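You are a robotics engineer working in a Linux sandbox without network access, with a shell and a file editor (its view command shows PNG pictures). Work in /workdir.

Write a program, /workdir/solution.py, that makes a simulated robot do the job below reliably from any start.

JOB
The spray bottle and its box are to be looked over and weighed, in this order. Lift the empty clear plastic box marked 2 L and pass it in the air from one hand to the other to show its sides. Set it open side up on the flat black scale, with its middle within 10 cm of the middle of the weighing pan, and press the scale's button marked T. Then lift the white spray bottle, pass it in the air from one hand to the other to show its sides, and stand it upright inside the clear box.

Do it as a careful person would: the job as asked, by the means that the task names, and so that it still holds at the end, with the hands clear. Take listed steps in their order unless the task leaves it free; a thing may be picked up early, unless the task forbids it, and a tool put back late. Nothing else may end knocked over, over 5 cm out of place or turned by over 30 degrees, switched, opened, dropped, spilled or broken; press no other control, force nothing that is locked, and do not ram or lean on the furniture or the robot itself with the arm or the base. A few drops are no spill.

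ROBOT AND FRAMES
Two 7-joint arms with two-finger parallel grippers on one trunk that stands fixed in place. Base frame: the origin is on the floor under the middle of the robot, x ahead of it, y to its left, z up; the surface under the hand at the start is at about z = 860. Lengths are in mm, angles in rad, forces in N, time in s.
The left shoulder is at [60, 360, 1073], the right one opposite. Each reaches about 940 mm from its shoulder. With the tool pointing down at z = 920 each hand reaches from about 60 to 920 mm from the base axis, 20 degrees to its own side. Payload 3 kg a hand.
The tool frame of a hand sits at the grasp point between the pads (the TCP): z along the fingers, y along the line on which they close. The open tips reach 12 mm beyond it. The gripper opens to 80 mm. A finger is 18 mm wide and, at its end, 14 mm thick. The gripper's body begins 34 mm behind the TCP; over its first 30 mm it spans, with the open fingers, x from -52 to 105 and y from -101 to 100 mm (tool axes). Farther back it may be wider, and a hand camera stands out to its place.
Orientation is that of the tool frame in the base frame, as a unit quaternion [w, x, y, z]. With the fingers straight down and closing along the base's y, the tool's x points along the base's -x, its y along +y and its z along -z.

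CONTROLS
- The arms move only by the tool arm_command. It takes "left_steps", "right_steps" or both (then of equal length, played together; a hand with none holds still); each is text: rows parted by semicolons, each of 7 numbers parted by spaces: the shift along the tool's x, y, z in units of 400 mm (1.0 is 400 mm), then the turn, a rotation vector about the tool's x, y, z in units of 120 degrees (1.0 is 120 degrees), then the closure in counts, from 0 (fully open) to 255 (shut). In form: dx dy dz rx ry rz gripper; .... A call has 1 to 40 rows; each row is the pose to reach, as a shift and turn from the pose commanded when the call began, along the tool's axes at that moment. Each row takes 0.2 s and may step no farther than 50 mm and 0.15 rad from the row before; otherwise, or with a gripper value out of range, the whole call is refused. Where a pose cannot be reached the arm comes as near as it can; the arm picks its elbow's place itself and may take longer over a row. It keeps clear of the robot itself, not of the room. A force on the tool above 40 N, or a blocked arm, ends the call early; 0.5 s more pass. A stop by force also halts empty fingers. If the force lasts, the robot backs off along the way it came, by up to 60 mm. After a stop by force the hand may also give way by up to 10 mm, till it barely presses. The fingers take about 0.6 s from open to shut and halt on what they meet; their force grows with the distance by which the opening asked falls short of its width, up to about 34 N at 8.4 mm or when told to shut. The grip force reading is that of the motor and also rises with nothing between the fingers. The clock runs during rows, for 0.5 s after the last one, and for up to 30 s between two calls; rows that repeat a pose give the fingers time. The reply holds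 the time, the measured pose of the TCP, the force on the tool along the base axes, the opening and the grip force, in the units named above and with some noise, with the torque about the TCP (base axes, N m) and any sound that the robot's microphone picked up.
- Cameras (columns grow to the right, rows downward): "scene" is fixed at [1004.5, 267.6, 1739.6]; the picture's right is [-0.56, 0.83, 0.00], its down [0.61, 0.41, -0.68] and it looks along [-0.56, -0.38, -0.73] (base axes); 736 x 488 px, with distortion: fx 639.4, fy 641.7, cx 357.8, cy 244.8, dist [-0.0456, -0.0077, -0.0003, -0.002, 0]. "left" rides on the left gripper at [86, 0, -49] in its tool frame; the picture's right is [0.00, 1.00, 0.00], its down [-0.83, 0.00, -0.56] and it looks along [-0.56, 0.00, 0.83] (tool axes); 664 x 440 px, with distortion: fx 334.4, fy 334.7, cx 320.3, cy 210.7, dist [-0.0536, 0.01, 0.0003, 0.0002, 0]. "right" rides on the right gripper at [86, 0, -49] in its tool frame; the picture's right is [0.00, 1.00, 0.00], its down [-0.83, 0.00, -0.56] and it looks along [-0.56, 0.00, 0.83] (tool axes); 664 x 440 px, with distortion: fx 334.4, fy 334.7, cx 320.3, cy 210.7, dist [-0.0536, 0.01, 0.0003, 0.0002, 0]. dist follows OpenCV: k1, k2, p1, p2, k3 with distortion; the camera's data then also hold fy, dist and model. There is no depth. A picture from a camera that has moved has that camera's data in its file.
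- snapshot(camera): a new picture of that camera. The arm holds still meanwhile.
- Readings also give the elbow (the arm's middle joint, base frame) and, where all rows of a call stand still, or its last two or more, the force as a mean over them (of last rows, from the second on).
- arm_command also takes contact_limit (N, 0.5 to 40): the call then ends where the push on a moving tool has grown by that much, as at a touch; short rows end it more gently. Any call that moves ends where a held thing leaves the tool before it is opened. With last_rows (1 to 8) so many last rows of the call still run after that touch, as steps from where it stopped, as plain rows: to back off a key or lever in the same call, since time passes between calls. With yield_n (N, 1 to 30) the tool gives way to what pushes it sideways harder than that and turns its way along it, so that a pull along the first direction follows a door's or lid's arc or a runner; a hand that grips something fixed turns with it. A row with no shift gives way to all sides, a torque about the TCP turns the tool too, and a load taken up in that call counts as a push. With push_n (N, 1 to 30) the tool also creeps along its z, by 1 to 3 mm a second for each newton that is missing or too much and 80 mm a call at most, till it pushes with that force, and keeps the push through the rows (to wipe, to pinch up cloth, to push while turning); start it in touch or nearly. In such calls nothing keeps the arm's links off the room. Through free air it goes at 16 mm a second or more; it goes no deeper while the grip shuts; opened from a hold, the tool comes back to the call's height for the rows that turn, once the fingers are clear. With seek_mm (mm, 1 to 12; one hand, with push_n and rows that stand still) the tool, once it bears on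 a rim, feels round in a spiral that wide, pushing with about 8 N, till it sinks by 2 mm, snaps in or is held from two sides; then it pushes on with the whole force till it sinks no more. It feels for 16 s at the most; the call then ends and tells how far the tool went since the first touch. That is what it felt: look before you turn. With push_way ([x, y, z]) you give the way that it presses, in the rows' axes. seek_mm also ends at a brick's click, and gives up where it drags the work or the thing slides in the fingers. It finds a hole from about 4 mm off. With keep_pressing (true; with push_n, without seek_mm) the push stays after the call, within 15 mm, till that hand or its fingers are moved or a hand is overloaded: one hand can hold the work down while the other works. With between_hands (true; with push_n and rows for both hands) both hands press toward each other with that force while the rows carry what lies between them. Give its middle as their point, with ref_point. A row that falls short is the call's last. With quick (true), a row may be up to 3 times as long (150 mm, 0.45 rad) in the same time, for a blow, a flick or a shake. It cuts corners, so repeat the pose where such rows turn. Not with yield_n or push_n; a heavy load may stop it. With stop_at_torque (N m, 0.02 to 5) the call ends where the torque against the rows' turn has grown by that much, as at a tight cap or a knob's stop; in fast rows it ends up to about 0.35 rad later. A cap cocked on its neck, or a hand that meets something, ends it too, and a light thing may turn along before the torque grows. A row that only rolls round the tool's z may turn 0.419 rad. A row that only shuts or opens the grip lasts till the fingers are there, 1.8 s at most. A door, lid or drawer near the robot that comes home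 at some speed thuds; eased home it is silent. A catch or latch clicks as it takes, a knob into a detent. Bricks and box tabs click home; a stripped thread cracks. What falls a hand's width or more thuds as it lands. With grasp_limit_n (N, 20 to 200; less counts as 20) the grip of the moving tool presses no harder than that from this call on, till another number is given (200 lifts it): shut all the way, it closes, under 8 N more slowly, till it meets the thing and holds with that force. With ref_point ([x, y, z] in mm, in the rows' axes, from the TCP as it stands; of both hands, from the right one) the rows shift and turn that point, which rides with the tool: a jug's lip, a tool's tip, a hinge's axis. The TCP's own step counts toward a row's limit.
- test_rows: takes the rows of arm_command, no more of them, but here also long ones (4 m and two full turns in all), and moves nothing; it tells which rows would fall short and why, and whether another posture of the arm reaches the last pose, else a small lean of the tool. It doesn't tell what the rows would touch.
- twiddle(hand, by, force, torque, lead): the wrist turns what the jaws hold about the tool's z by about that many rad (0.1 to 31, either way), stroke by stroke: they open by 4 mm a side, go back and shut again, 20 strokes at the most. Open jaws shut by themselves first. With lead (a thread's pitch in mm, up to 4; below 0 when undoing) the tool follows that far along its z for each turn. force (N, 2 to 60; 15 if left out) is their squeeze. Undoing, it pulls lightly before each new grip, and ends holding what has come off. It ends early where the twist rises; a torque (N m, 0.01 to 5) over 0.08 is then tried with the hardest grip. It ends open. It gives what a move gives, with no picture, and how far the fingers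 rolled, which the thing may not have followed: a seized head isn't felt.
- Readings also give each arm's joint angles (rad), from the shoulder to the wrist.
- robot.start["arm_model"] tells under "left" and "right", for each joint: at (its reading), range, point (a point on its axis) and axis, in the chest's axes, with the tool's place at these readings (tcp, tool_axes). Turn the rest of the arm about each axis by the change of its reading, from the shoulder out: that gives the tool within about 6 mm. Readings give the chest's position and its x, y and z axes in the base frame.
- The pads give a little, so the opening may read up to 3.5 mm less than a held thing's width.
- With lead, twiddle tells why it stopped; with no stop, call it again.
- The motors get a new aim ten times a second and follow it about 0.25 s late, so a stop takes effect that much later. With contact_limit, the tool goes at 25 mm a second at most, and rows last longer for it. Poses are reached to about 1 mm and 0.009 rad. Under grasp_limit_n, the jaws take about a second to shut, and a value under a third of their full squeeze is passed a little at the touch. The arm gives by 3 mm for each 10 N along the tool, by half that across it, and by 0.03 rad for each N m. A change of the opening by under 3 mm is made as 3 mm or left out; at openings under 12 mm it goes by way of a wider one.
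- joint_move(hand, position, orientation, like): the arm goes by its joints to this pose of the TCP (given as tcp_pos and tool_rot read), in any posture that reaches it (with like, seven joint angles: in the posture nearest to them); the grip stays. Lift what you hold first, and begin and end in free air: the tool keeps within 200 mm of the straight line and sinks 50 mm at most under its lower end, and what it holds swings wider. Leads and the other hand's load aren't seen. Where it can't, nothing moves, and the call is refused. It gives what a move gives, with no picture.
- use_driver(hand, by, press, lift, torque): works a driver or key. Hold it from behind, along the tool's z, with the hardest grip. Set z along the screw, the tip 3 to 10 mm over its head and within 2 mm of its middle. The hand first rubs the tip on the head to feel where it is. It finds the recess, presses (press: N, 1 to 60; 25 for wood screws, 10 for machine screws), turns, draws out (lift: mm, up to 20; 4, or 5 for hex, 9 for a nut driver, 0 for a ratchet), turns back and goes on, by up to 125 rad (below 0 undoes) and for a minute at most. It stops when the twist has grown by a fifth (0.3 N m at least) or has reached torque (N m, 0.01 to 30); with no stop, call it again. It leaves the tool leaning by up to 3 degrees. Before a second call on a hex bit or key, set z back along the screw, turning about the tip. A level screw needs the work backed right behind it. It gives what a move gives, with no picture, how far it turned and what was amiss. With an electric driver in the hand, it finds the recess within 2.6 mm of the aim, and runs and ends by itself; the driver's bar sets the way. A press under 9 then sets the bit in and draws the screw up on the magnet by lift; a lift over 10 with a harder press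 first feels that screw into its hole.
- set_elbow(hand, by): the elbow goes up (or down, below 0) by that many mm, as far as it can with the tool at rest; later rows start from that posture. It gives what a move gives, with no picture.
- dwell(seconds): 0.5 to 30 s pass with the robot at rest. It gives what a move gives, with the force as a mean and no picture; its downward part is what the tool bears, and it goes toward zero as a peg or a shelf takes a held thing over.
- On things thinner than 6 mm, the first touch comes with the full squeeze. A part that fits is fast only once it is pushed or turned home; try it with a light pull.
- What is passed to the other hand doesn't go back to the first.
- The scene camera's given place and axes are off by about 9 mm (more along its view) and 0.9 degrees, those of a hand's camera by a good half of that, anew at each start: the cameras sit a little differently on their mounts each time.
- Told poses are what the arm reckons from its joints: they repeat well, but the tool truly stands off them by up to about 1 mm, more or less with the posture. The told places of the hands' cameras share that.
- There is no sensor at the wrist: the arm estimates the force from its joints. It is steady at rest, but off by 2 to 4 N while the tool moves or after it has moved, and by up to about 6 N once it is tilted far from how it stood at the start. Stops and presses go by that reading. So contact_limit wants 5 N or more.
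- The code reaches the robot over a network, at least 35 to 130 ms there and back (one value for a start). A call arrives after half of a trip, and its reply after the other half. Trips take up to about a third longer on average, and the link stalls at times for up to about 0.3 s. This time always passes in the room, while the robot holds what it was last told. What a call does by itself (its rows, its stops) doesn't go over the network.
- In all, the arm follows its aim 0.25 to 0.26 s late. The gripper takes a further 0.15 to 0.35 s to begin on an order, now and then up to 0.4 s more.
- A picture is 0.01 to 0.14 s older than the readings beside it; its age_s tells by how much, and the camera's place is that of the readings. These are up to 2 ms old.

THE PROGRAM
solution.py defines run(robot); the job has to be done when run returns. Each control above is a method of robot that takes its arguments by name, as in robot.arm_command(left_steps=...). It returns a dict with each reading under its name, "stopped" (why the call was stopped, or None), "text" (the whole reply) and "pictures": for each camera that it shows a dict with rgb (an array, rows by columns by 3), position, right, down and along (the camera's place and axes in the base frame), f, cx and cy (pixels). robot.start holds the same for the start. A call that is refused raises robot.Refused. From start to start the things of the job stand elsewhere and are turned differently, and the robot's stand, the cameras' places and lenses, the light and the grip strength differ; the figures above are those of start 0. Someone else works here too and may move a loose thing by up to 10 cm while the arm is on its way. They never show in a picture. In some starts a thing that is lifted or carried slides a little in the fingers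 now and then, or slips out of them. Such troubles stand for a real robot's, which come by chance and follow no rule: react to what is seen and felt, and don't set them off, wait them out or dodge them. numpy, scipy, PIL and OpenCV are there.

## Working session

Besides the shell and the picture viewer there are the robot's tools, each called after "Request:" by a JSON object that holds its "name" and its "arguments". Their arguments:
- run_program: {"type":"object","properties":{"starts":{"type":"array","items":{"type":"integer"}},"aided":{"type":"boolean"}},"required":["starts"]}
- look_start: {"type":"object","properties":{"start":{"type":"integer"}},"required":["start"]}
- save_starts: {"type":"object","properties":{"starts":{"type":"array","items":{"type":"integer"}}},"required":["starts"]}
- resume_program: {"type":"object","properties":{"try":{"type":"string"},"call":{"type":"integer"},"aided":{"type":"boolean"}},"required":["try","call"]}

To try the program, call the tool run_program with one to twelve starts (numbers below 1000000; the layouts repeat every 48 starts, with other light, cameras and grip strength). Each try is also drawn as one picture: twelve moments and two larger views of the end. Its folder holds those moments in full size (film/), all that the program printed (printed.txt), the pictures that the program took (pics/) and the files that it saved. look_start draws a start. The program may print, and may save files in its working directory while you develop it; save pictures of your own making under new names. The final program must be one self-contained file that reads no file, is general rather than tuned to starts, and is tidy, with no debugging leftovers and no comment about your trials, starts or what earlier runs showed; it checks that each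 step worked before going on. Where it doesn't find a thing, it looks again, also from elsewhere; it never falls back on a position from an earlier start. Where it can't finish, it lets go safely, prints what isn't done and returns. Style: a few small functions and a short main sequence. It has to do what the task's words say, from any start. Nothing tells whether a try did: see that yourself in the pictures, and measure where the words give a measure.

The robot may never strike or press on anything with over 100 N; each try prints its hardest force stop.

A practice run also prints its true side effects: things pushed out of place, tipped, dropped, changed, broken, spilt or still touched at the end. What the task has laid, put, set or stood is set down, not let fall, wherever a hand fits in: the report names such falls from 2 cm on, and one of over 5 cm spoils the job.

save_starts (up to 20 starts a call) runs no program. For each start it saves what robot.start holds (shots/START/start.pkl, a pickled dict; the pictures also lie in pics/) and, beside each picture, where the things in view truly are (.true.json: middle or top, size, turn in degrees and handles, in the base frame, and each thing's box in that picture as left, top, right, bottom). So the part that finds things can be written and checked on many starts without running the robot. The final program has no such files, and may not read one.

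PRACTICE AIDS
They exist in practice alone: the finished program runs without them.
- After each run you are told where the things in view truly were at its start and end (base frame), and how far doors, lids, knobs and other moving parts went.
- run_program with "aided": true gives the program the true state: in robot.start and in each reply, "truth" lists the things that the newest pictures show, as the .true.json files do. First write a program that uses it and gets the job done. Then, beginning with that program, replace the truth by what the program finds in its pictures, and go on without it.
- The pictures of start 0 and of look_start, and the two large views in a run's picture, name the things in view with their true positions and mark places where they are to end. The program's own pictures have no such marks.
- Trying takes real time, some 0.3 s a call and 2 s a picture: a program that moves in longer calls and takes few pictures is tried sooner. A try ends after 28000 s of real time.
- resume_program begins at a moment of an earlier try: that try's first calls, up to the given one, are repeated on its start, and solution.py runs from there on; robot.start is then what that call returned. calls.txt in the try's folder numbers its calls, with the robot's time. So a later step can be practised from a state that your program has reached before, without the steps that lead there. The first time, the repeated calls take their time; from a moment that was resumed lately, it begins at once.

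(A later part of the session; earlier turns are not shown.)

```bash
cd /workdir && sed -n 330,880p solution.py
```

```text
    return on - np.mean(beside)


def fit(views, thing, pose, spread=(9, 9, 0, 0, 0, 8), about=None):
    """Lay a thing's outline on the edges in the views; gives its pose, its support, and that in the fullest view.

    spread is how far it may have shifted along and turned about the axes of the frame about.
    """
    about = pose if about is None else about
    own = inv(about) @ pose
    parts = [(place(own, corners), colour) for corners, colour in thing.parts]
    random, spread = np.random.default_rng(0), np.add(spread, 1e-4)
    scatter, moved = np.diag(spread ** 2), np.zeros(6)
    for blur in (7, 6, 5, 4, 3, 2.5, 2, 1.5, 1, 1, 1):
        found = [edges(view, parts, about) for view in views]
        shifts, strength = (np.vstack([each[k] for each in found]) for k in (0, 1))
        if len(shifts) < 45:
            return pose, 0, 0
        soft = gaussian_filter1d(strength, blur) * max(1, blur / 1.5)
        tries = random.multivariate_normal(np.zeros(6), scatter, 1500)
        columns = np.clip(np.int32(np.round(tries @ shifts.T)) + REACH, 0, 2 * REACH)
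        score = soft[np.arange(len(soft)), columns].mean(1) - 0.003 * (((moved + tries) / spread) ** 2).sum(1)
        best = tries[np.argsort(-score)[:50]]
        step = best.mean(0)
        scatter, moved = 1.8 * np.cov(best.T) + np.outer(step, step) / 2, moved + step
        about = about @ frame(step[:3], step[3:])
    return about @ own, support(strength), max(support(rows) * share ** 2 for _, rows, share in found if len(rows))


def lies_at(views, thing, known):
    """The refined pose of a thing if the views show it about where it was known, else None."""
    pose, backing, _ = fit(views, thing, known)
    return pose if backing > SEEN and near(pose, known, 14, 10) else None


def detect(views, thing, heights):
    """The pose of a standing thing anywhere in the views, or None."""
    fits = [fit(views, thing, pose) for height in heights if views for pose in candidates(views, thing, height)]
    pose, overall, fullest = max(fits, key=lambda f: f[1] + f[2], default=(None, 0, 0))
    return pose if overall > SEEN + 0.05 and fullest > SEEN + 0.12 else None


def bare_spot(views, wish):
    """The place near the wished one where the table is most evenly coloured."""
    disc = np.vstack([ring(r, r, r, 0) for r in range(10, 100, 15)])

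    def clutter(spot):
        seen = [(view, view.project(spot + disc[None])) for view in views]
        spreads = [np.std(sample(view.log, pixels) @ PALE) for view, pixels in seen if sample(view.clear, pixels).all()]
        return min(spreads, default=0.3) + norm(spot - wish) / 500

    return min((wish + (x, y, 0) for x in (-40, 0, 40) for y in (-80, -40, 0, 40, 80)), key=clutter)


def head_moved(before, after, bottle):
    """Whether two views of the hand that holds the bottle differ where its neck and head should be."""
    for corners, _ in BOTTLE.parts[1:]:
        after.hide(place(bottle, corners))
    change = (after.log - before.log)[after.clear < before.clear]
    return np.mean(abs(change - np.median(change, 0)).max(1) > 0.25) > 0.3


def shows_weight(view, scale):
    """Whether the display has a figure in its first place, which is blank at zero."""
    face = np.array([[(x, y, PAN) for y in range(-25, 26)] for x in range(-112, -94)])
    shade = sample(view.log, view.project(place(scale, face)))[..., 1]
    return np.percentile(shade, 80) - np.percentile(shade[:, -7:], 15) > 0.15


# ---------------------------------------------------------------- moving

class Rig:
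    """The robot, with what is known about the things and the job."""

    def __init__(self, robot):
        self.robot, self.state = robot, dict(robot.start)
        self.aim = {hand: self.tcp(hand) for hand in HANDS}
        self.closure = dict.fromkeys(HANDS, 0)
        self.mount = dict.fromkeys(HANDS, np.eye(4))
        self.held = {}   # hand -> Grasp
        self.hold = {}   # hand -> its pose in the frame of the held thing, as last seen
        self.width = {}  # hand -> its opening when it took hold
        self.at = {}     # name of a thing -> where it last stood
        self.aside = {}  # hand -> a place within its reach where the bottle is out of the way
        self.lost = []   # names of things that slipped out and have to be looked for
        self.done = set()

    def tcp(self, hand):
        pose = frame(self.state[hand + "_tcp_pos"])
        pose[:3, :3] = Rotation.from_quat(np.roll(self.state[hand + "_tool_rot"], -1)).as_matrix()
        return pose

    def carried(self, hand):
        return self.tcp(hand) @ inv(self.hold[hand])

    def view(self, hand):
        picture = self.robot.snapshot(camera=hand)["pictures"][hand]
        return View(hand, picture, self.tcp(hand), self.state[hand + "_opening"], self.mount[hand])

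    def send(self, paths, **options):
        """Play hand poses as rows; tells whether they ran to their end."""
        for hand, path in paths.items():
            steps = [inv(self.aim[hand]) @ pose for pose in path]
            rows = [" ".join(f"{v:.5f}" for v in (*step[:3, 3] / 400, *turn_of(step) / 120)) for step in steps]
            options[hand + "_steps"] = ";".join(f"{row} {self.closure[hand]}" for row in rows)
        self.state.update(self.robot.arm_command(**options))
        for hand, path in paths.items():
            arrived = not self.state["stopped"] and near(self.tcp(hand), path[-1], 3, 1.2)
            self.aim[hand] = path[-1] if arrived else self.tcp(hand)
        for hand, grasp in list(self.held.items()):
            if self.state[hand + "_opening"] < grasp.widths[0] * 0.7:
                self.at[grasp.thing.name] = self.carried(hand)
                self.lost.append(self.held.pop(hand).thing.name)
                raise Trouble(f"the {grasp.thing.name} slipped out of the {hand} hand")
        return not self.state["stopped"]

    def move(self, goals, step=40, exact=(), **options):
        """Take hands to poses in eased rows. The exact hands have to arrive; only a contact limit may stop the move."""
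        if all(near(self.aim[hand], goal, 1, 0.3) for hand, goal in goals.items()):
            return
        size = 0
        for hand, goal in goals.items():
            way = [between(hand, self.aim[hand], goal, share) for share in np.linspace(0, 1, 9)]
            for part in (inv(a) @ b for a, b in zip(way, way[1:])):
                size = max(size, 8 * norm(part[:3, 3]) / step, 8 * norm(turn_of(part)) / 7.3)
        count = int(np.ceil(size)) + 4
        pace = np.minimum(np.minimum(np.arange(1, count + 1), np.arange(count, 0, -1)), 3)
        shares = np.cumsum(pace) / pace.sum()
        calls = [{hand: [between(hand, self.aim[hand], goal, share) for share in shares[k:k + 22]]
                  for hand, goal in goals.items()} for k in range(0, count, 22)]
        if not all(self.send(paths, **options) for paths in calls) and "contact_limit" not in options:
            raise Trouble(self.state["stopped"])
        for hand in exact:
            if not near(self.tcp(hand), goals[hand], 9, 4):
                raise Trouble(f"the {hand} hand did not get to its place")

    def jaws(self, hand, opening):
        if opening:
            self.held.pop(hand, None)
        self.closure[hand] = round(255 * (1 - opening / 80))
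        self.send({hand: [self.aim[hand]] * 4})

    def close_on(self, hand, grasp, pose):
        """Go gently from just behind a grasp onto the thing at this pose and take hold of it."""
        self.move({hand: pose @ grasp.pose}, 15, [hand], contact_limit=14)
        self.jaws(hand, 0)
        if not grasp.widths[0] < self.state[hand + "_opening"] < grasp.widths[1]:
            raise Trouble(f"the {hand} hand missed the {grasp.thing.name}")
        self.held[hand], self.hold[hand], self.width[hand] = grasp, grasp.pose, self.state[hand + "_opening"]

    def carry(self, hand, pose, step=28, **options):
        """Take what the hand holds to a pose. If it tips on the way, it prises the fingers apart."""
        self.move({hand: pose @ self.hold[hand]}, step, [] if options else [hand], **options)
        if self.state[hand + "_opening"] > self.width[hand] + 3:
            raise Trouble(f"the {self.held[hand].thing.name} has tipped in the {hand} hand")

    def lift(self, hand, height):
        """Raise what the hand holds to at least this height over the table."""
        self.carry(hand, raised(self.carried(hand), max(0, TABLE + height - self.carried(hand)[2, 3])), 20)

    def let_go(self, hand, opening=80):
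        if self.closure[hand]:
            self.jaws(hand, opening)
        self.move({hand: raised(backed(self.aim[hand], 110), 10)}, 25)

    def rise(self, hand):
        if self.aim[hand][2, 3] < TRAVEL - 60:
            self.move({hand: raised(self.aim[hand], TRAVEL - self.aim[hand][2, 3])})

    def rest(self, hand):
        self.rise(hand)
        self.closure[hand] = 0
        self.move({hand: tool((440, 370 * SIDE[hand], TRAVEL + 30))})

    def withdraw(self):
        """Bring the empty hands away from whatever they are at."""
        hands = [hand for hand in HANDS if hand not in self.held]
        for hand in hands:
            if self.aim[hand][2, 3] < TRAVEL - 5:
                self.let_go(hand)
        for hand in hands:
            self.rest(hand)


# ---------------------------------------------------------------- skills

STATIONS = [((480, 330, 1260), -50, -12), ((470, 230, 1310), 0, -18), ((520, 210, 1230), 45, -12),
            ((560, 480, 1330), -20, -15), ((600, 180, 1340), -30, -5), ((400, 260, 1360), 15, -25)]


def look_round(rig, stations):
    """Views of the empty hands from stations over the table, mirrored for the right hand."""
    hands, views = [hand for hand in HANDS if hand not in rig.held], []
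    for hand in hands:
        rig.rise(hand)
    for (x, y, z), yaw, lean in stations:
        rig.move({hand: tool((x, y * SIDE[hand], z), yaw * SIDE[hand], lean) for hand in hands})
        views += [rig.view(hand) for hand in hands]
    return views


def look_over(rig, pose):
    """A view onto the surroundings of a pose, by the nearest empty hand."""
    rig.withdraw()
    hand = max(set(HANDS) - set(rig.held), key=lambda hand: SIDE[hand] * pose[1, 3])
    way = pose[:2, 3] - (60, 300 * SIDE[hand])
    lean = heading((420, norm(way) - 350)) - 34
    rig.move({hand: level((60, 300 * SIDE[hand], 0), heading(way)) @ tool((430, 0, 1320), 0, lean)})
    return [rig.view(hand)]


def find(rig, thing, views=()):
    """Find a thing: in the given views, from above its last place, or by looking round."""
    last = rig.at.get(thing.name)
    for look in (lambda: views, lambda: [] if last is None else look_over(rig, last),
                 lambda: look_round(rig, STATIONS[:3]), lambda: look_round(rig, STATIONS[3:])):
        pose = detect(look(), thing, (TABLE,) if last is None else thing.floors)
        if pose is not None:
            rig.at[thing.name] = pose
            return
    raise Trouble(f"the {thing.name} is not to be seen anywhere")


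def still_there(rig, thing, views):
    """Whether the views show a thing where it was last known. Either way its pose is brought up to date."""
    pose = lies_at(views, thing, rig.at[thing.name])
    if pose is None:
        find(rig, thing, views)
        return False
    rig.at[thing.name] = pose
    return True


def check_hold(rig, hand, views):
    """Measure in the views whether the thing sits as taken, has slid or has tipped; tells whether they show it."""
    grasp, tcp = rig.held[hand], rig.tcp(hand)
    guesses = (0, 1), (0, (3, 1, 3, 1, 4, 1)), (0, (1, 2, 2, 4, 1, 1)), (-24, (1, 2, 2, 4, 1, 1))
    fits = [fit(views, grasp.thing, tcp @ frame(turn=(tip, 0, 0)) @ inv(rig.hold[hand]),
                np.multiply(grasp.play, slack), tcp) for tip, slack in guesses]
    pose, backing, _ = next(each for each in fits if each[1] > max(other[1] for other in fits) - 0.04)
    if backing > SEEN:
        rig.hold[hand] = inv(pose) @ tcp
    if not near(rig.hold[hand], grasp.pose, 35, 13):
        raise Trouble(f"the {grasp.thing.name} hangs askew in the {hand} hand")
    return backing > SEEN


def hold_at(rig, hand, pose, watch):
    """Take the thing to a pose and have the other hand see how it sits, from the viewpoint watch or beside it."""
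    rig.carry(hand, pose)
    for turn in (0, 15, 30):
        rig.move({OTHER[hand]: pose @ level((0, 0, 0), turn * SIDE[hand]) @ inv(pose) @ watch})
        views = [rig.view(OTHER[hand])]
        if check_hold(rig, hand, views):
            return views
    raise Trouble(f"the {rig.held[hand].thing.name} is not to be seen in the {hand} hand")


def lift_off(rig, hand, pose):
    """Lift the thing just taken at this pose; tells whether it is the bottle and has slid in the fingers."""
    before = rig.view(hand)
    rig.carry(hand, raised(pose, LOW), 12)
    return rig.held[hand].thing is BOTTLE and head_moved(before, rig.view(hand), rig.carried(hand))


def pick(rig, hand, choose, watched=False):
    """Lift a thing by the grasp that choose gives for its place, looking again on the way in case it is moved.

    A pick is watched by the other hand where the hand's own camera cannot take in the whole thing.
    """
    watcher, retaken = OTHER[hand] if watched else hand, False
    rig.rise(watcher)
    for yaw in (70, 90, 50, 80):
        grasp, pose = choose()
        name, close_by = grasp.thing.name, backed(pose @ grasp.pose, 120)
        rig.at[name], watch = pose, viewpoint(place(pose, (0, 0, 100)), yaw * SIDE[hand], 45, 450)
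        rig.rise(hand)
        for stage in (raised(close_by, TRAVEL - close_by[2, 3]), close_by, backed(close_by, -65)):
            rig.move({hand: stage, watcher: watch} if watched else {hand: stage})
            if not still_there(rig, grasp.thing, [rig.view(watcher)]):
                break
        else:
            rig.close_on(hand, grasp, rig.at[name])
            if not lift_off(rig, hand, rig.at[name]) or retaken:
                return rig.rest(OTHER[hand])
            print(f"The {name} slid in the {hand} hand and is taken anew.")
            set_down(rig, hand, rig.at[name])
            retaken = True
    raise Trouble(f"the {name} keeps being elsewhere than it was seen")


def hand_over(rig, giver, grasp, pose, watch):
    """Pass the thing in the air; the taker has it once the giver's fingers are open."""
    taker = OTHER[giver]
    rig.lift(giver, pose[2, 3] - TABLE)
    hold_at(rig, giver, pose, watch)
    rig.move({taker: backed(rig.carried(giver) @ grasp.pose, 90)}, exact=[taker])
    rig.close_on(taker, grasp, rig.carried(giver))
    rig.jaws(giver, 80)


def set_down(rig, hand, pose, opening=80):
    """Lower the thing until it bears on what is under it, and let go. It bears early if it has slid in the fingers."""
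    name = rig.held[hand].thing.name
    for limit, early in ((6, 6), (9, LOW)):
        rig.carry(hand, raised(pose, -12), 6, contact_limit=limit)
        if rig.carried(hand)[2, 3] < pose[2, 3] + early:
            rig.at[name] = pose
            return rig.let_go(hand, opening)
    rig.carry(hand, raised(rig.carried(hand), 40), 15)
    raise Trouble(f"something is in the way under the {name}")


def put_down(rig, hand, goal):
    """Take the bottle to a goal on the table, over the box if that is in the way."""
    box = rig.at["box"]
    gaps = norm(np.linspace(rig.carried(hand)[:2, 3], goal[:2, 3]) - box[:2, 3], axis=1)
    crosses = gaps.min() < np.clip(gaps[0] - 5, 100, 200)
    rig.lift(hand, box[2, 3] - TABLE + 125 if crosses else LOW)
    rig.carry(hand, raised(goal, rig.carried(hand)[2, 3] - TABLE))
    rig.carry(hand, raised(goal, LOW), 20)
    set_down(rig, hand, goal)


def shift_bottle(rig, hand):
    """Unless it stands about there, move the bottle by its head to its place on that hand's side."""
    def choose():
        def cost(grasp):
            (start, off_start), (end, off_end) = (wrist(hand, p @ grasp.pose) for p in (rig.at["bottle"], goal))
            return abs(end - start) + 1000 * (max(abs(off_start), abs(off_end)) > 150)
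        return min(HEAD_TOP, key=cost), rig.at["bottle"]

    goal = rig.aside[hand]
    if not near(rig.at["bottle"], goal, 110, 25):
        pick(rig, hand, choose)
        put_down(rig, hand, goal)
        still_there(rig, BOTTLE, [rig.view(hand)])


def stand_up(rig, hand):
    """Take the fallen bottle by its neck and tip it up over its foot, turning it to where the wrist has room."""
    find(rig, FALLEN)
    rig.withdraw()
    rig.jaws(hand, 56)
    pick(rig, hand, lambda: (NECK, rig.at["bottle"]))
    turn = -30 * SIDE[hand] - wrist(hand, rig.at["bottle"])[1]
    for share in np.linspace(0.25, 1, 6):
        pose = rig.at["bottle"] @ level((0, 0, 4), turn * share) @ frame(turn=(0, -90 * share, 0))
        rig.carry(hand, pose, 12)
    set_down(rig, hand, pose)


# ---------------------------------------------------------------- the job

def meeting(rig, thing, height=100):
    """The thing's pose over the bare strip of table in front of the scale, where the hands meet."""
    y, yaw = (30, 90) if thing is BOX else (-80, 270)
    return level((rig.at["scale"][0, 3] - 290, y, TABLE + height), yaw)


def box_place(rig):
    """The box's pose on the pan: aslant, so that the button stays free and the left hand reaches in lengthwise."""
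    return rig.at["scale"] @ level((5, 28, PAN), 125)


def bottle_in_box(rig):
    return norm((rig.at["bottle"] - rig.at["box"])[:2, 3]) < 80


def survey(rig):
    """find the scale, the box and the bottle"""
    rig.mount = dict.fromkeys(HANDS, np.eye(4))
    views = look_round(rig, STATIONS[:4])
    rig.mount = calibrate(views)
    for view in views:
        view.seat(rig.mount[view.hand])
    for thing in (SCALE, BOX, BOTTLE):
        find(rig, thing, views)
    rig.aside["right"] = level(bare_spot(views, rig.at["scale"][:3, 3] - (260, 400, 0)), 250)
    rig.aside["left"] = frame((0, 300, 0)) @ meeting(rig, BOTTLE, 0)


def clear_way(rig):
    """stand the bottle out of the way to the scale"""
    shift_bottle(rig, "right")
    rig.rest("right")


def pass_box(rig):
    """pass the box from the left hand to the right"""
    pick(rig, "left", lambda: (BOX_END, facing(rig.at["box"], 70)), watched=True)
    pose = meeting(rig, BOX)
    hand_over(rig, "left", BOX_SIDE, pose, viewpoint(place(pose, (-10, 0, 82)), 90, 62, 270))


def set_box(rig):
    """set the box on the scale"""
    rig.withdraw()
    if "right" not in rig.held:
        pick(rig, "right", lambda: (BOX_SIDE, facing(rig.at["box"], 100)), watched=True)
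    watch = viewpoint(place(rig.at["scale"], (0, 10, 80)), -52, 42, 500)
    rig.move({"left": watch})
    if not still_there(rig, SCALE, [rig.view("left")]):
        raise Trouble("the scale was not where it had been")
    start, over = rig.carried("right"), raised(box_place(rig), 70)
    for share in (0.25, 0.5, 0.75, 1):  # in gentle legs, since a box that tips in the fingers reaches the table
        rig.carry("right", between("right", start, over, share), contact_limit=14)
    hold_at(rig, "right", over, watch)
    set_down(rig, "right", box_place(rig), 60)
    check_box(rig, [rig.view("left")])
    rig.rest("left")


def check_box(rig, views):
    """The box has to be at its place on the pan, or it is set and tared anew."""
    still_there(rig, BOX, views)
    rig.at["box"] = facing(rig.at["box"], heading(box_place(rig)[:, 0]))
    if not near(rig.at["box"], box_place(rig), 25, 12):
        rig.done -= {set_box, press_tare}
        raise Trouble("the box is not at its place on the scale")


def press_tare(rig):
    """press T"""
    def on_button(height):
        return rig.at["scale"] @ tool(np.add(BUTTON, (0, 0, height)), 35, 14) @ frame((-9, 0, -12))

    def display():
        rig.move({"right": backed(on_button(0), 115)})
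        view = rig.view("right")
        view.hide(place(rig.at["box"], BOX.parts[1][0]))
        if not still_there(rig, SCALE, [view]):
            check_box(rig, look_over(rig, rig.at["box"]))
            raise Trouble("the scale was not where it had been")
        return shows_weight(view, rig.at["scale"])

    rig.closure["right"] = 255
    weighed = display()
    for depth in (6, 8, 11):
        rig.move({"right": on_button(8)}, 25, ["right"], contact_limit=14)
        rig.move({"right": on_button(-depth)}, 2, contact_limit=3 * depth)
        clicked = "click" in rig.state["text"]
        if not display() and (clicked or weighed):
            return rig.rest("right")
    raise Trouble("the scale did not go to zero")


def pass_bottle(rig):
    """pass the bottle from the right hand to the left"""
    shift_bottle(rig, "right")
    pick(rig, "right", lambda: (HEAD_FRONT, rig.at["bottle"]))
    rig.carry("right", meeting(rig, BOTTLE, LOW))
    pose = meeting(rig, BOTTLE)
    hand_over(rig, "right", HEAD_BACK, pose, viewpoint(place(pose, (0, 0, 160)), -45, 30, 370))


def stand_bottle(rig):
    """stand the bottle in the box"""
    rig.withdraw()
    if "left" not in rig.held:
        if not bottle_in_box(rig):
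            shift_bottle(rig, "left")
        pick(rig, "left", lambda: (HEAD_BACK, rig.at["bottle"]), watched=True)
    rig.lift("left", 140)
    rig.carry("left", frame((0, 100, 0)) @ meeting(rig, BOTTLE, 140))
    watch = viewpoint(place(rig.at["scale"], (0, 30, 190)), 48, 42, 400)
    rig.move({"right": watch})
    check_box(rig, [rig.view("right")])
    rig.move({"right": watch})
    spot = rig.at["box"] @ level((20, 0, BOX_FLOOR), 188)
    views = hold_at(rig, "left", raised(spot, 115), watch)
    if lies_at(views, BOX, rig.at["box"]) is None:
        raise Trouble("the box was not where it had been")
    hold_at(rig, "left", raised(spot, 30), watch)
    set_down(rig, "left", spot)


def check_end(rig):
    """see the bottle upright in the box, with the hands clear"""
    rig.rest("left")
    rig.move({"right": viewpoint(place(rig.at["scale"], (0, 30, 190)), 48, 42, 400)})
    still_there(rig, BOTTLE, [rig.view("right")])
    if not bottle_in_box(rig):
        rig.done.discard(stand_bottle)
        raise Trouble("the bottle stands outside the box")
    rig.withdraw()


JOB = (survey, clear_way, pass_box, set_box, press_tare, pass_bottle, stand_bottle, check_end)


def free_hands(rig):
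    """Put down what is held, the way it was taken so that it settles however it hangs, and clear the hands."""
    rig.withdraw()
    for hand, grasp in list(rig.held.items()):
        rig.hold[hand], rig.width[hand] = grasp.pose, np.inf
        if grasp is NECK:
            set_down(rig, hand, rig.at["bottle"])
        elif grasp.thing is BOX:
            rig.carry(hand, meeting(rig, BOX, LOW), contact_limit=30)
            set_down(rig, hand, meeting(rig, BOX, 0))
        else:
            in_front = near(rig.carried(hand), meeting(rig, BOTTLE), 60, 20)
            put_down(rig, hand, meeting(rig, BOTTLE, 0) if in_front else rig.aside[hand])
        rig.rest(hand)


def recover(rig):
    """Free the hands and find again what has slipped out; the bottle may have fallen over."""
    free_hands(rig)
    if "box" in rig.lost:
        find(rig, BOX)
    if "bottle" in rig.lost:
        try:
            find(rig, BOTTLE)
        except Trouble:
            stand_up(rig, "left" if pass_bottle in rig.done else "right")
            find(rig, BOTTLE)
    rig.lost.clear()
    rig.withdraw()


def give_up(rig):
    try:
        free_hands(rig)
    except (Trouble, rig.robot.Refused) as why:
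        print("Could not clear the hands:", why)
    print("Not done:", "; ".join(step.__doc__ for step in JOB if step not in rig.done))


def run(robot):
    rig, troubles, unsettled = Rig(robot), 0, False
    while len(rig.done) < len(JOB):
        step = next(step for step in JOB if step not in rig.done)
        try:
            if unsettled:
                recover(rig)
            step(rig)
            rig.done.add(step)
            unsettled = False
        except (Trouble, robot.Refused) as why:
            print(f"Trouble while trying to {step.__doc__}: {why}")
            troubles, unsettled = troubles + 1, True
            if troubles == 8:
                return give_up(rig)
    print("Done: the bottle stands in the tared box on the scale.")
```

```bash
cd /workdir && python3 dev/sheet.py 062; cat dev/sheet.py; for s in 278 280 284; do echo == $s; cat runs/062_start$s/printed.txt; done
```

```text
"""Contact sheet from a clean run: box pass view, display before/after T, bottle pass view, end view."""
import sys,glob,json,numpy as np,cv2
from PIL import Image
tiles=[]
for d in sorted(glob.glob(f'/workdir/runs/{sys.argv[1]}_*')):
    pics=sorted(glob.glob(d+'/pics/*.png')); info=[]
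    for p in pics:
        j=json.load(open(p[:-4]+'.json')); info.append((p,np.array(j['position']),np.array(j['along'])))
    right=[i for i in info if i[0].endswith('right.png')]
    # the display views: right camera low and far out
    disp=[i for i in right if i[1][2]<1090 and i[1][0]>480]
    row=[]
    for i in (disp[0],disp[-1]):
        im=np.array(Image.open(i[0]).convert('RGB'))[120:300,280:500]; row.append(cv2.resize(im,(200,163),interpolation=cv2.INTER_AREA))
    t=np.hstack(row); cv2.putText(t,d.split('start')[1]+' n%d'%len(disp),(4,14),0,0.5,(255,0,0),2); tiles.append(t)
while len(tiles)%3: tiles.append(tiles[0]*0)
Image.fromarray(np.vstack([np.hstack(tiles[k:k+3]) for k in range(0,len(tiles),3)])).save('/workdir/out/a.png')
== 278
Trouble while trying to set the box on the scale: the box has tipped in the right hand
Done: the bottle stands in the tared box on the scale.
== 280
Trouble while trying to pass the box from the left hand to the right: the box has tipped in the left hand
Trouble while trying to pass the box from the left hand to the right: the box hangs askew in the left hand
Trouble while trying to pass the box from the left hand to the right: something is in the way under the box
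Done: the bottle stands in the tared box on the scale.
== 284
Trouble while trying to pass the box from the left hand to the right: the box slipped out of the left hand
Done: the bottle stands in the tared box on the scale.
```

View /workdir/runs/062_start280/film.png

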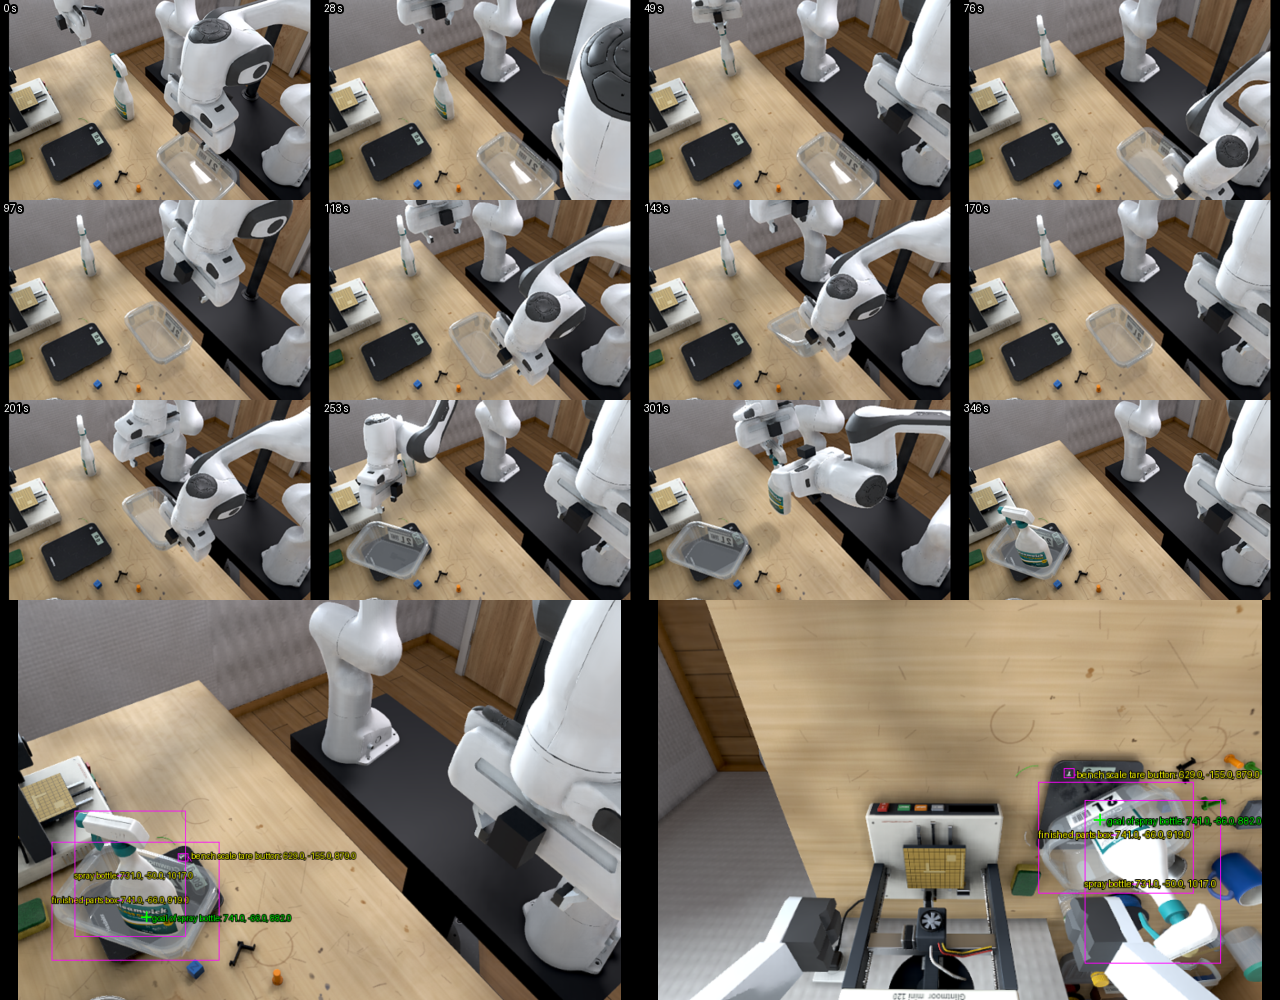

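View /workdir/runs/062_start284/film.png

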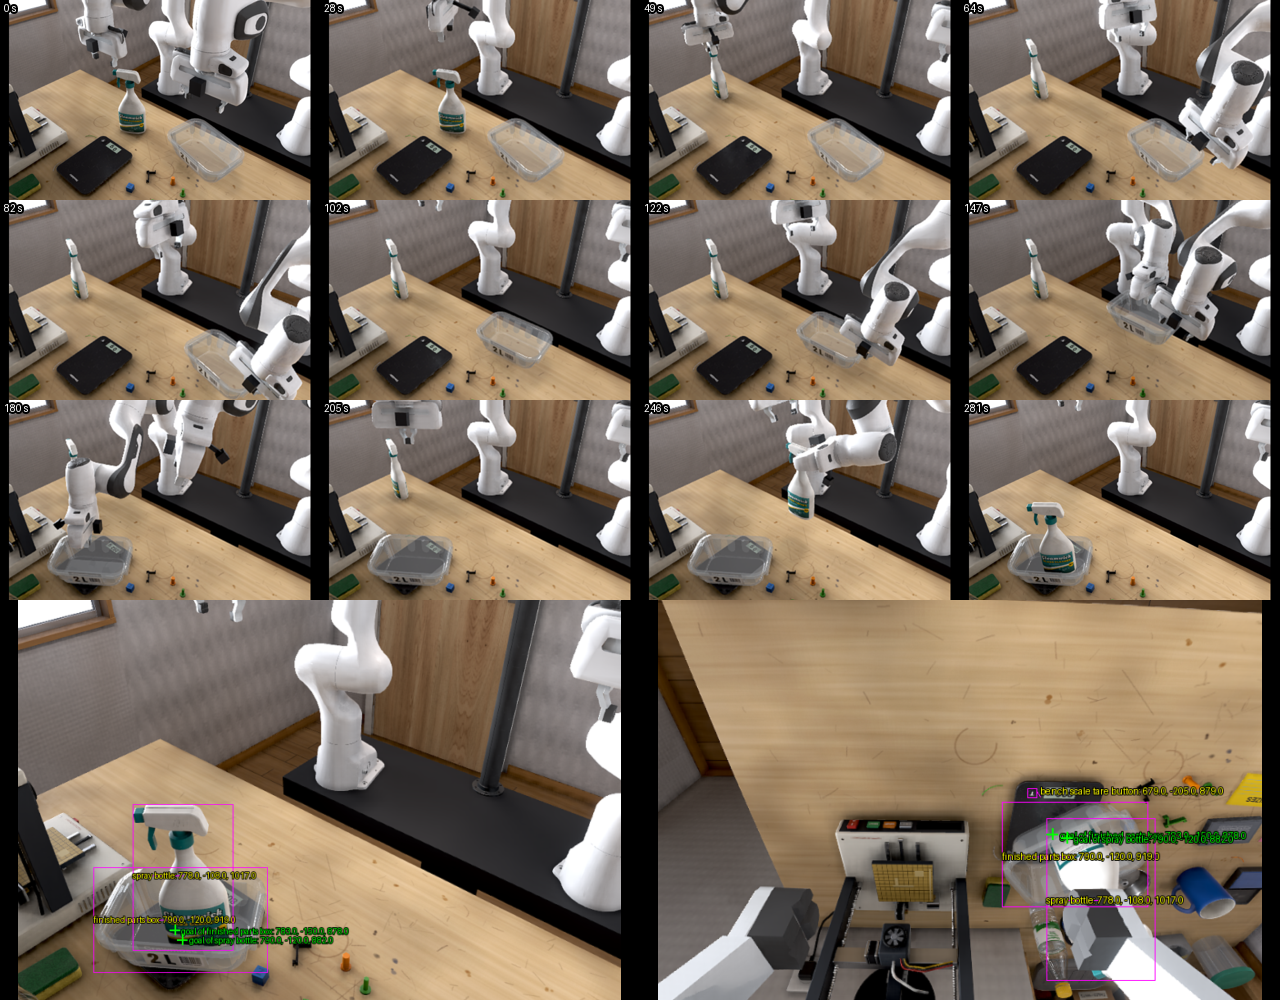

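View /workdir/out/a.png

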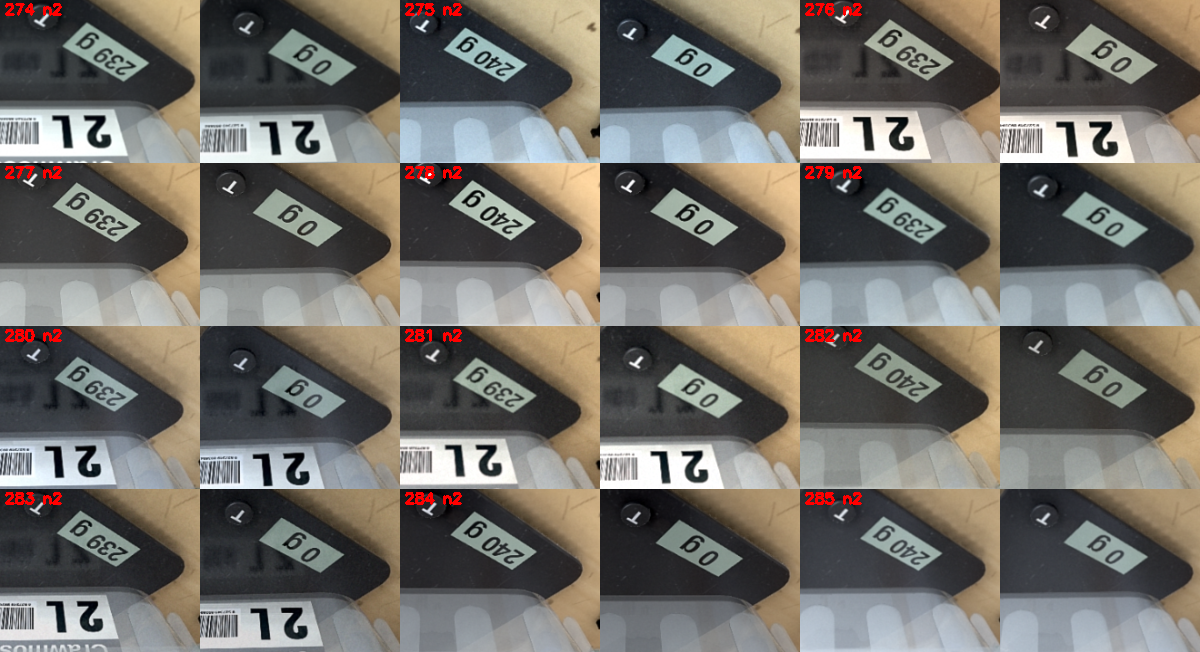

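View /workdir/runs/062_start278/film.png

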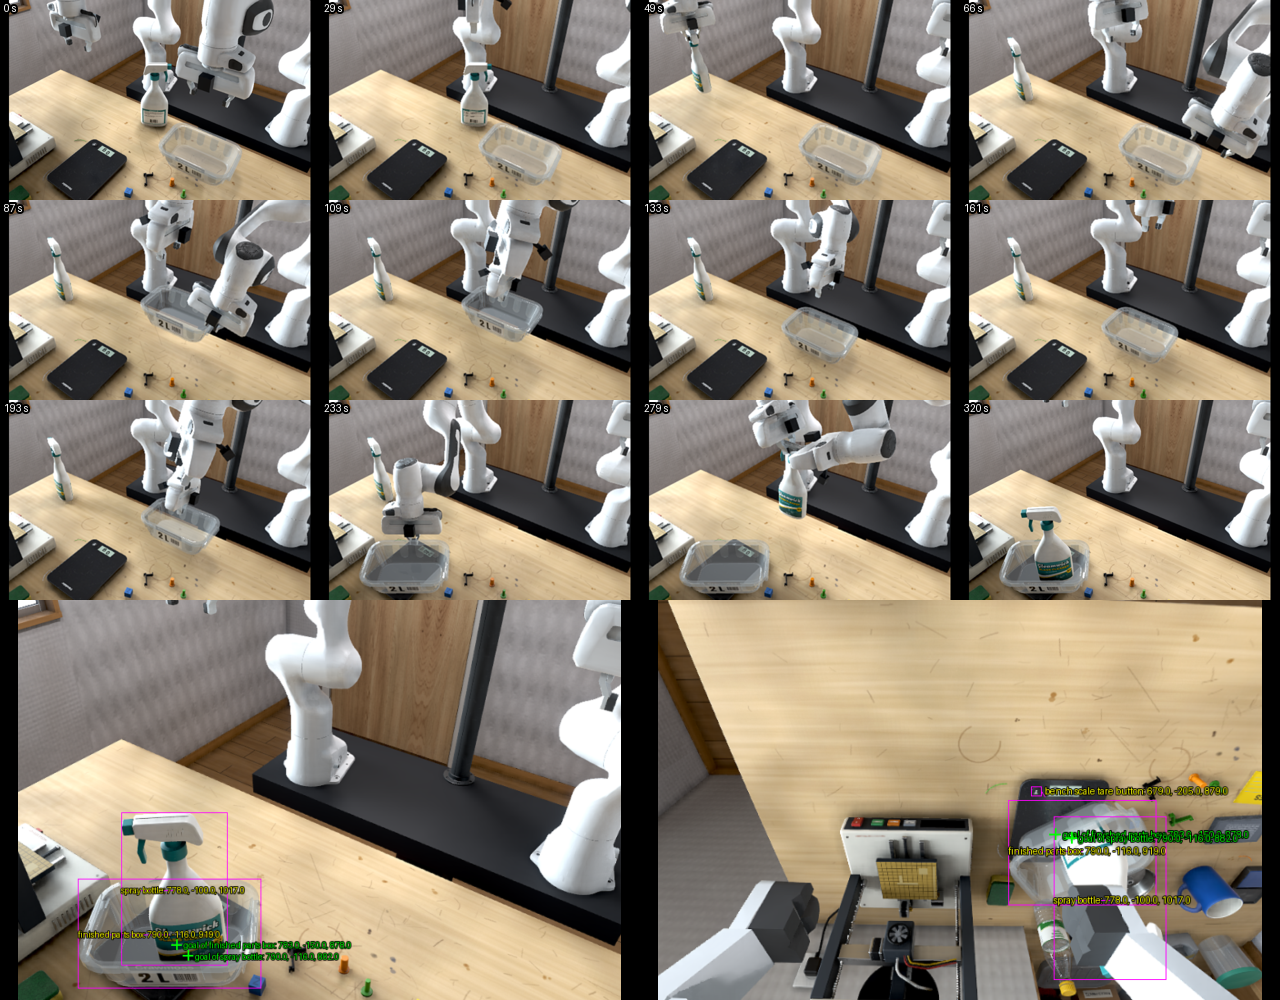

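```bash
cd /workdir && ls runs/062_start278 && sed -n 40,95p runs/062_start278/calls.txt | cut -c1-220; echo; sed -n 30,100p runs/062_start280/calls.txt | cut -c1-200
```

```text
calls.txt
film
film.png
pics
printed.txt
solution.py
40 73.3 s arm_command
41 73.4 s snapshot
42 75.6 s arm_command
43 79.2 s arm_command
44 81.2 s arm_command
45 83.5 s arm_command
46 87.5 s arm_command
47 87.6 s snapshot
48 90.2 s arm_command
49 94.5 s arm_command
50 96.5 s arm_command
51 98.7 s arm_command
52 101.2 s arm_command
53 103.4 s arm_command
54 106.0 s arm_command
55 109.3 s arm_command
56 109.4 s snapshot
57 114.5 s arm_command
58 117.0 s arm_command
59 120.0 s arm_command
60 124.7 s arm_command
61 127.8 s arm_command
62 130.8 s arm_command
63 133.2 s arm_command
64 135.8 s arm_command
65 139.9 s arm_command
66 143.9 s arm_command
67 144.0 s snapshot
68 146.7 s arm_command
69 146.9 s snapshot
70 148.8 s arm_command
71 148.9 s snapshot
72 152.2 s arm_command
73 154.7 s arm_command
74 158.1 s arm_command
75 160.6 s arm_command
76 164.6 s arm_command
77 167.6 s arm_command
78 167.8 s snapshot
79 172.9 s arm_command
80 173.0 s snapshot
81 175.7 s arm_command
82 175.8 s snapshot
83 177.7 s arm_command
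84 177.9 s snapshot
85 180.9 s arm_command
86 183.3 s arm_command
87 183.5 s snapshot
88 185.9 s arm_command
89 190.0 s arm_command
90 193.2 s arm_command
91 193.3 s snapshot
92 197.8 s arm_command
93 202.2 s arm_command
94 206.8 s arm_command
95 211.2 s arm_command

30 53.7 s arm_command
31 53.8 s snapshot
32 57.3 s arm_command
33 60.7 s arm_command
34 60.8 s snapshot
35 63.5 s arm_command
36 63.6 s snapshot
37 65.5 s arm_command
38 65.5 s snapshot
39 68.5 s arm_command
40 70.5 s arm_command
41 70.7 s snapshot
42 72.9 s arm_command
43 76.3 s arm_command
44 78.3 s arm_command
45 87.0 s arm_command
46 89.9 s arm_command
47 92.1 s arm_command
48 94.5 s arm_command
49 97.1 s arm_command
50 99.7 s arm_command
51 103.1 s arm_command
52 103.2 s snapshot
53 105.9 s arm_command
54 106.0 s snapshot
55 107.9 s arm_command
56 108.0 s snapshot
57 112.0 s arm_command
58 114.8 s arm_command
59 114.9 s snapshot
60 118.3 s arm_command
61 118.4 s snapshot
62 120.3 s arm_command
63 120.4 s snapshot
64 123.4 s arm_command
65 125.8 s arm_command
66 125.9 s snapshot
67 128.2 s arm_command
68 132.2 s arm_command
69 134.2 s arm_command
70 136.5 s arm_command
71 140.5 s arm_command
72 140.6 s snapshot
73 143.3 s arm_command
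74 147.3 s arm_command
75 150.2 s arm_command
76 151.4 s arm_command
77 153.3 s arm_command
78 155.3 s arm_command
79 157.4 s arm_command
80 158.9 s arm_command
81 160.6 s arm_command
82 162.8 s arm_command
83 165.3 s arm_command
84 168.0 s arm_command
85 170.4 s arm_command
86 173.8 s arm_command
87 173.9 s snapshot
88 176.9 s arm_command
89 177.0 s snapshot
90 179.7 s arm_command
91 179.8 s snapshot
92 181.7 s arm_command
93 181.8 s snapshot
94 184.8 s arm_command
95 187.0 s arm_command
96 187.1 s snapshot
97 189.3 s arm_command
98 193.3 s arm_command
99 195.4 s arm_command
100 197.0 s arm_command
```

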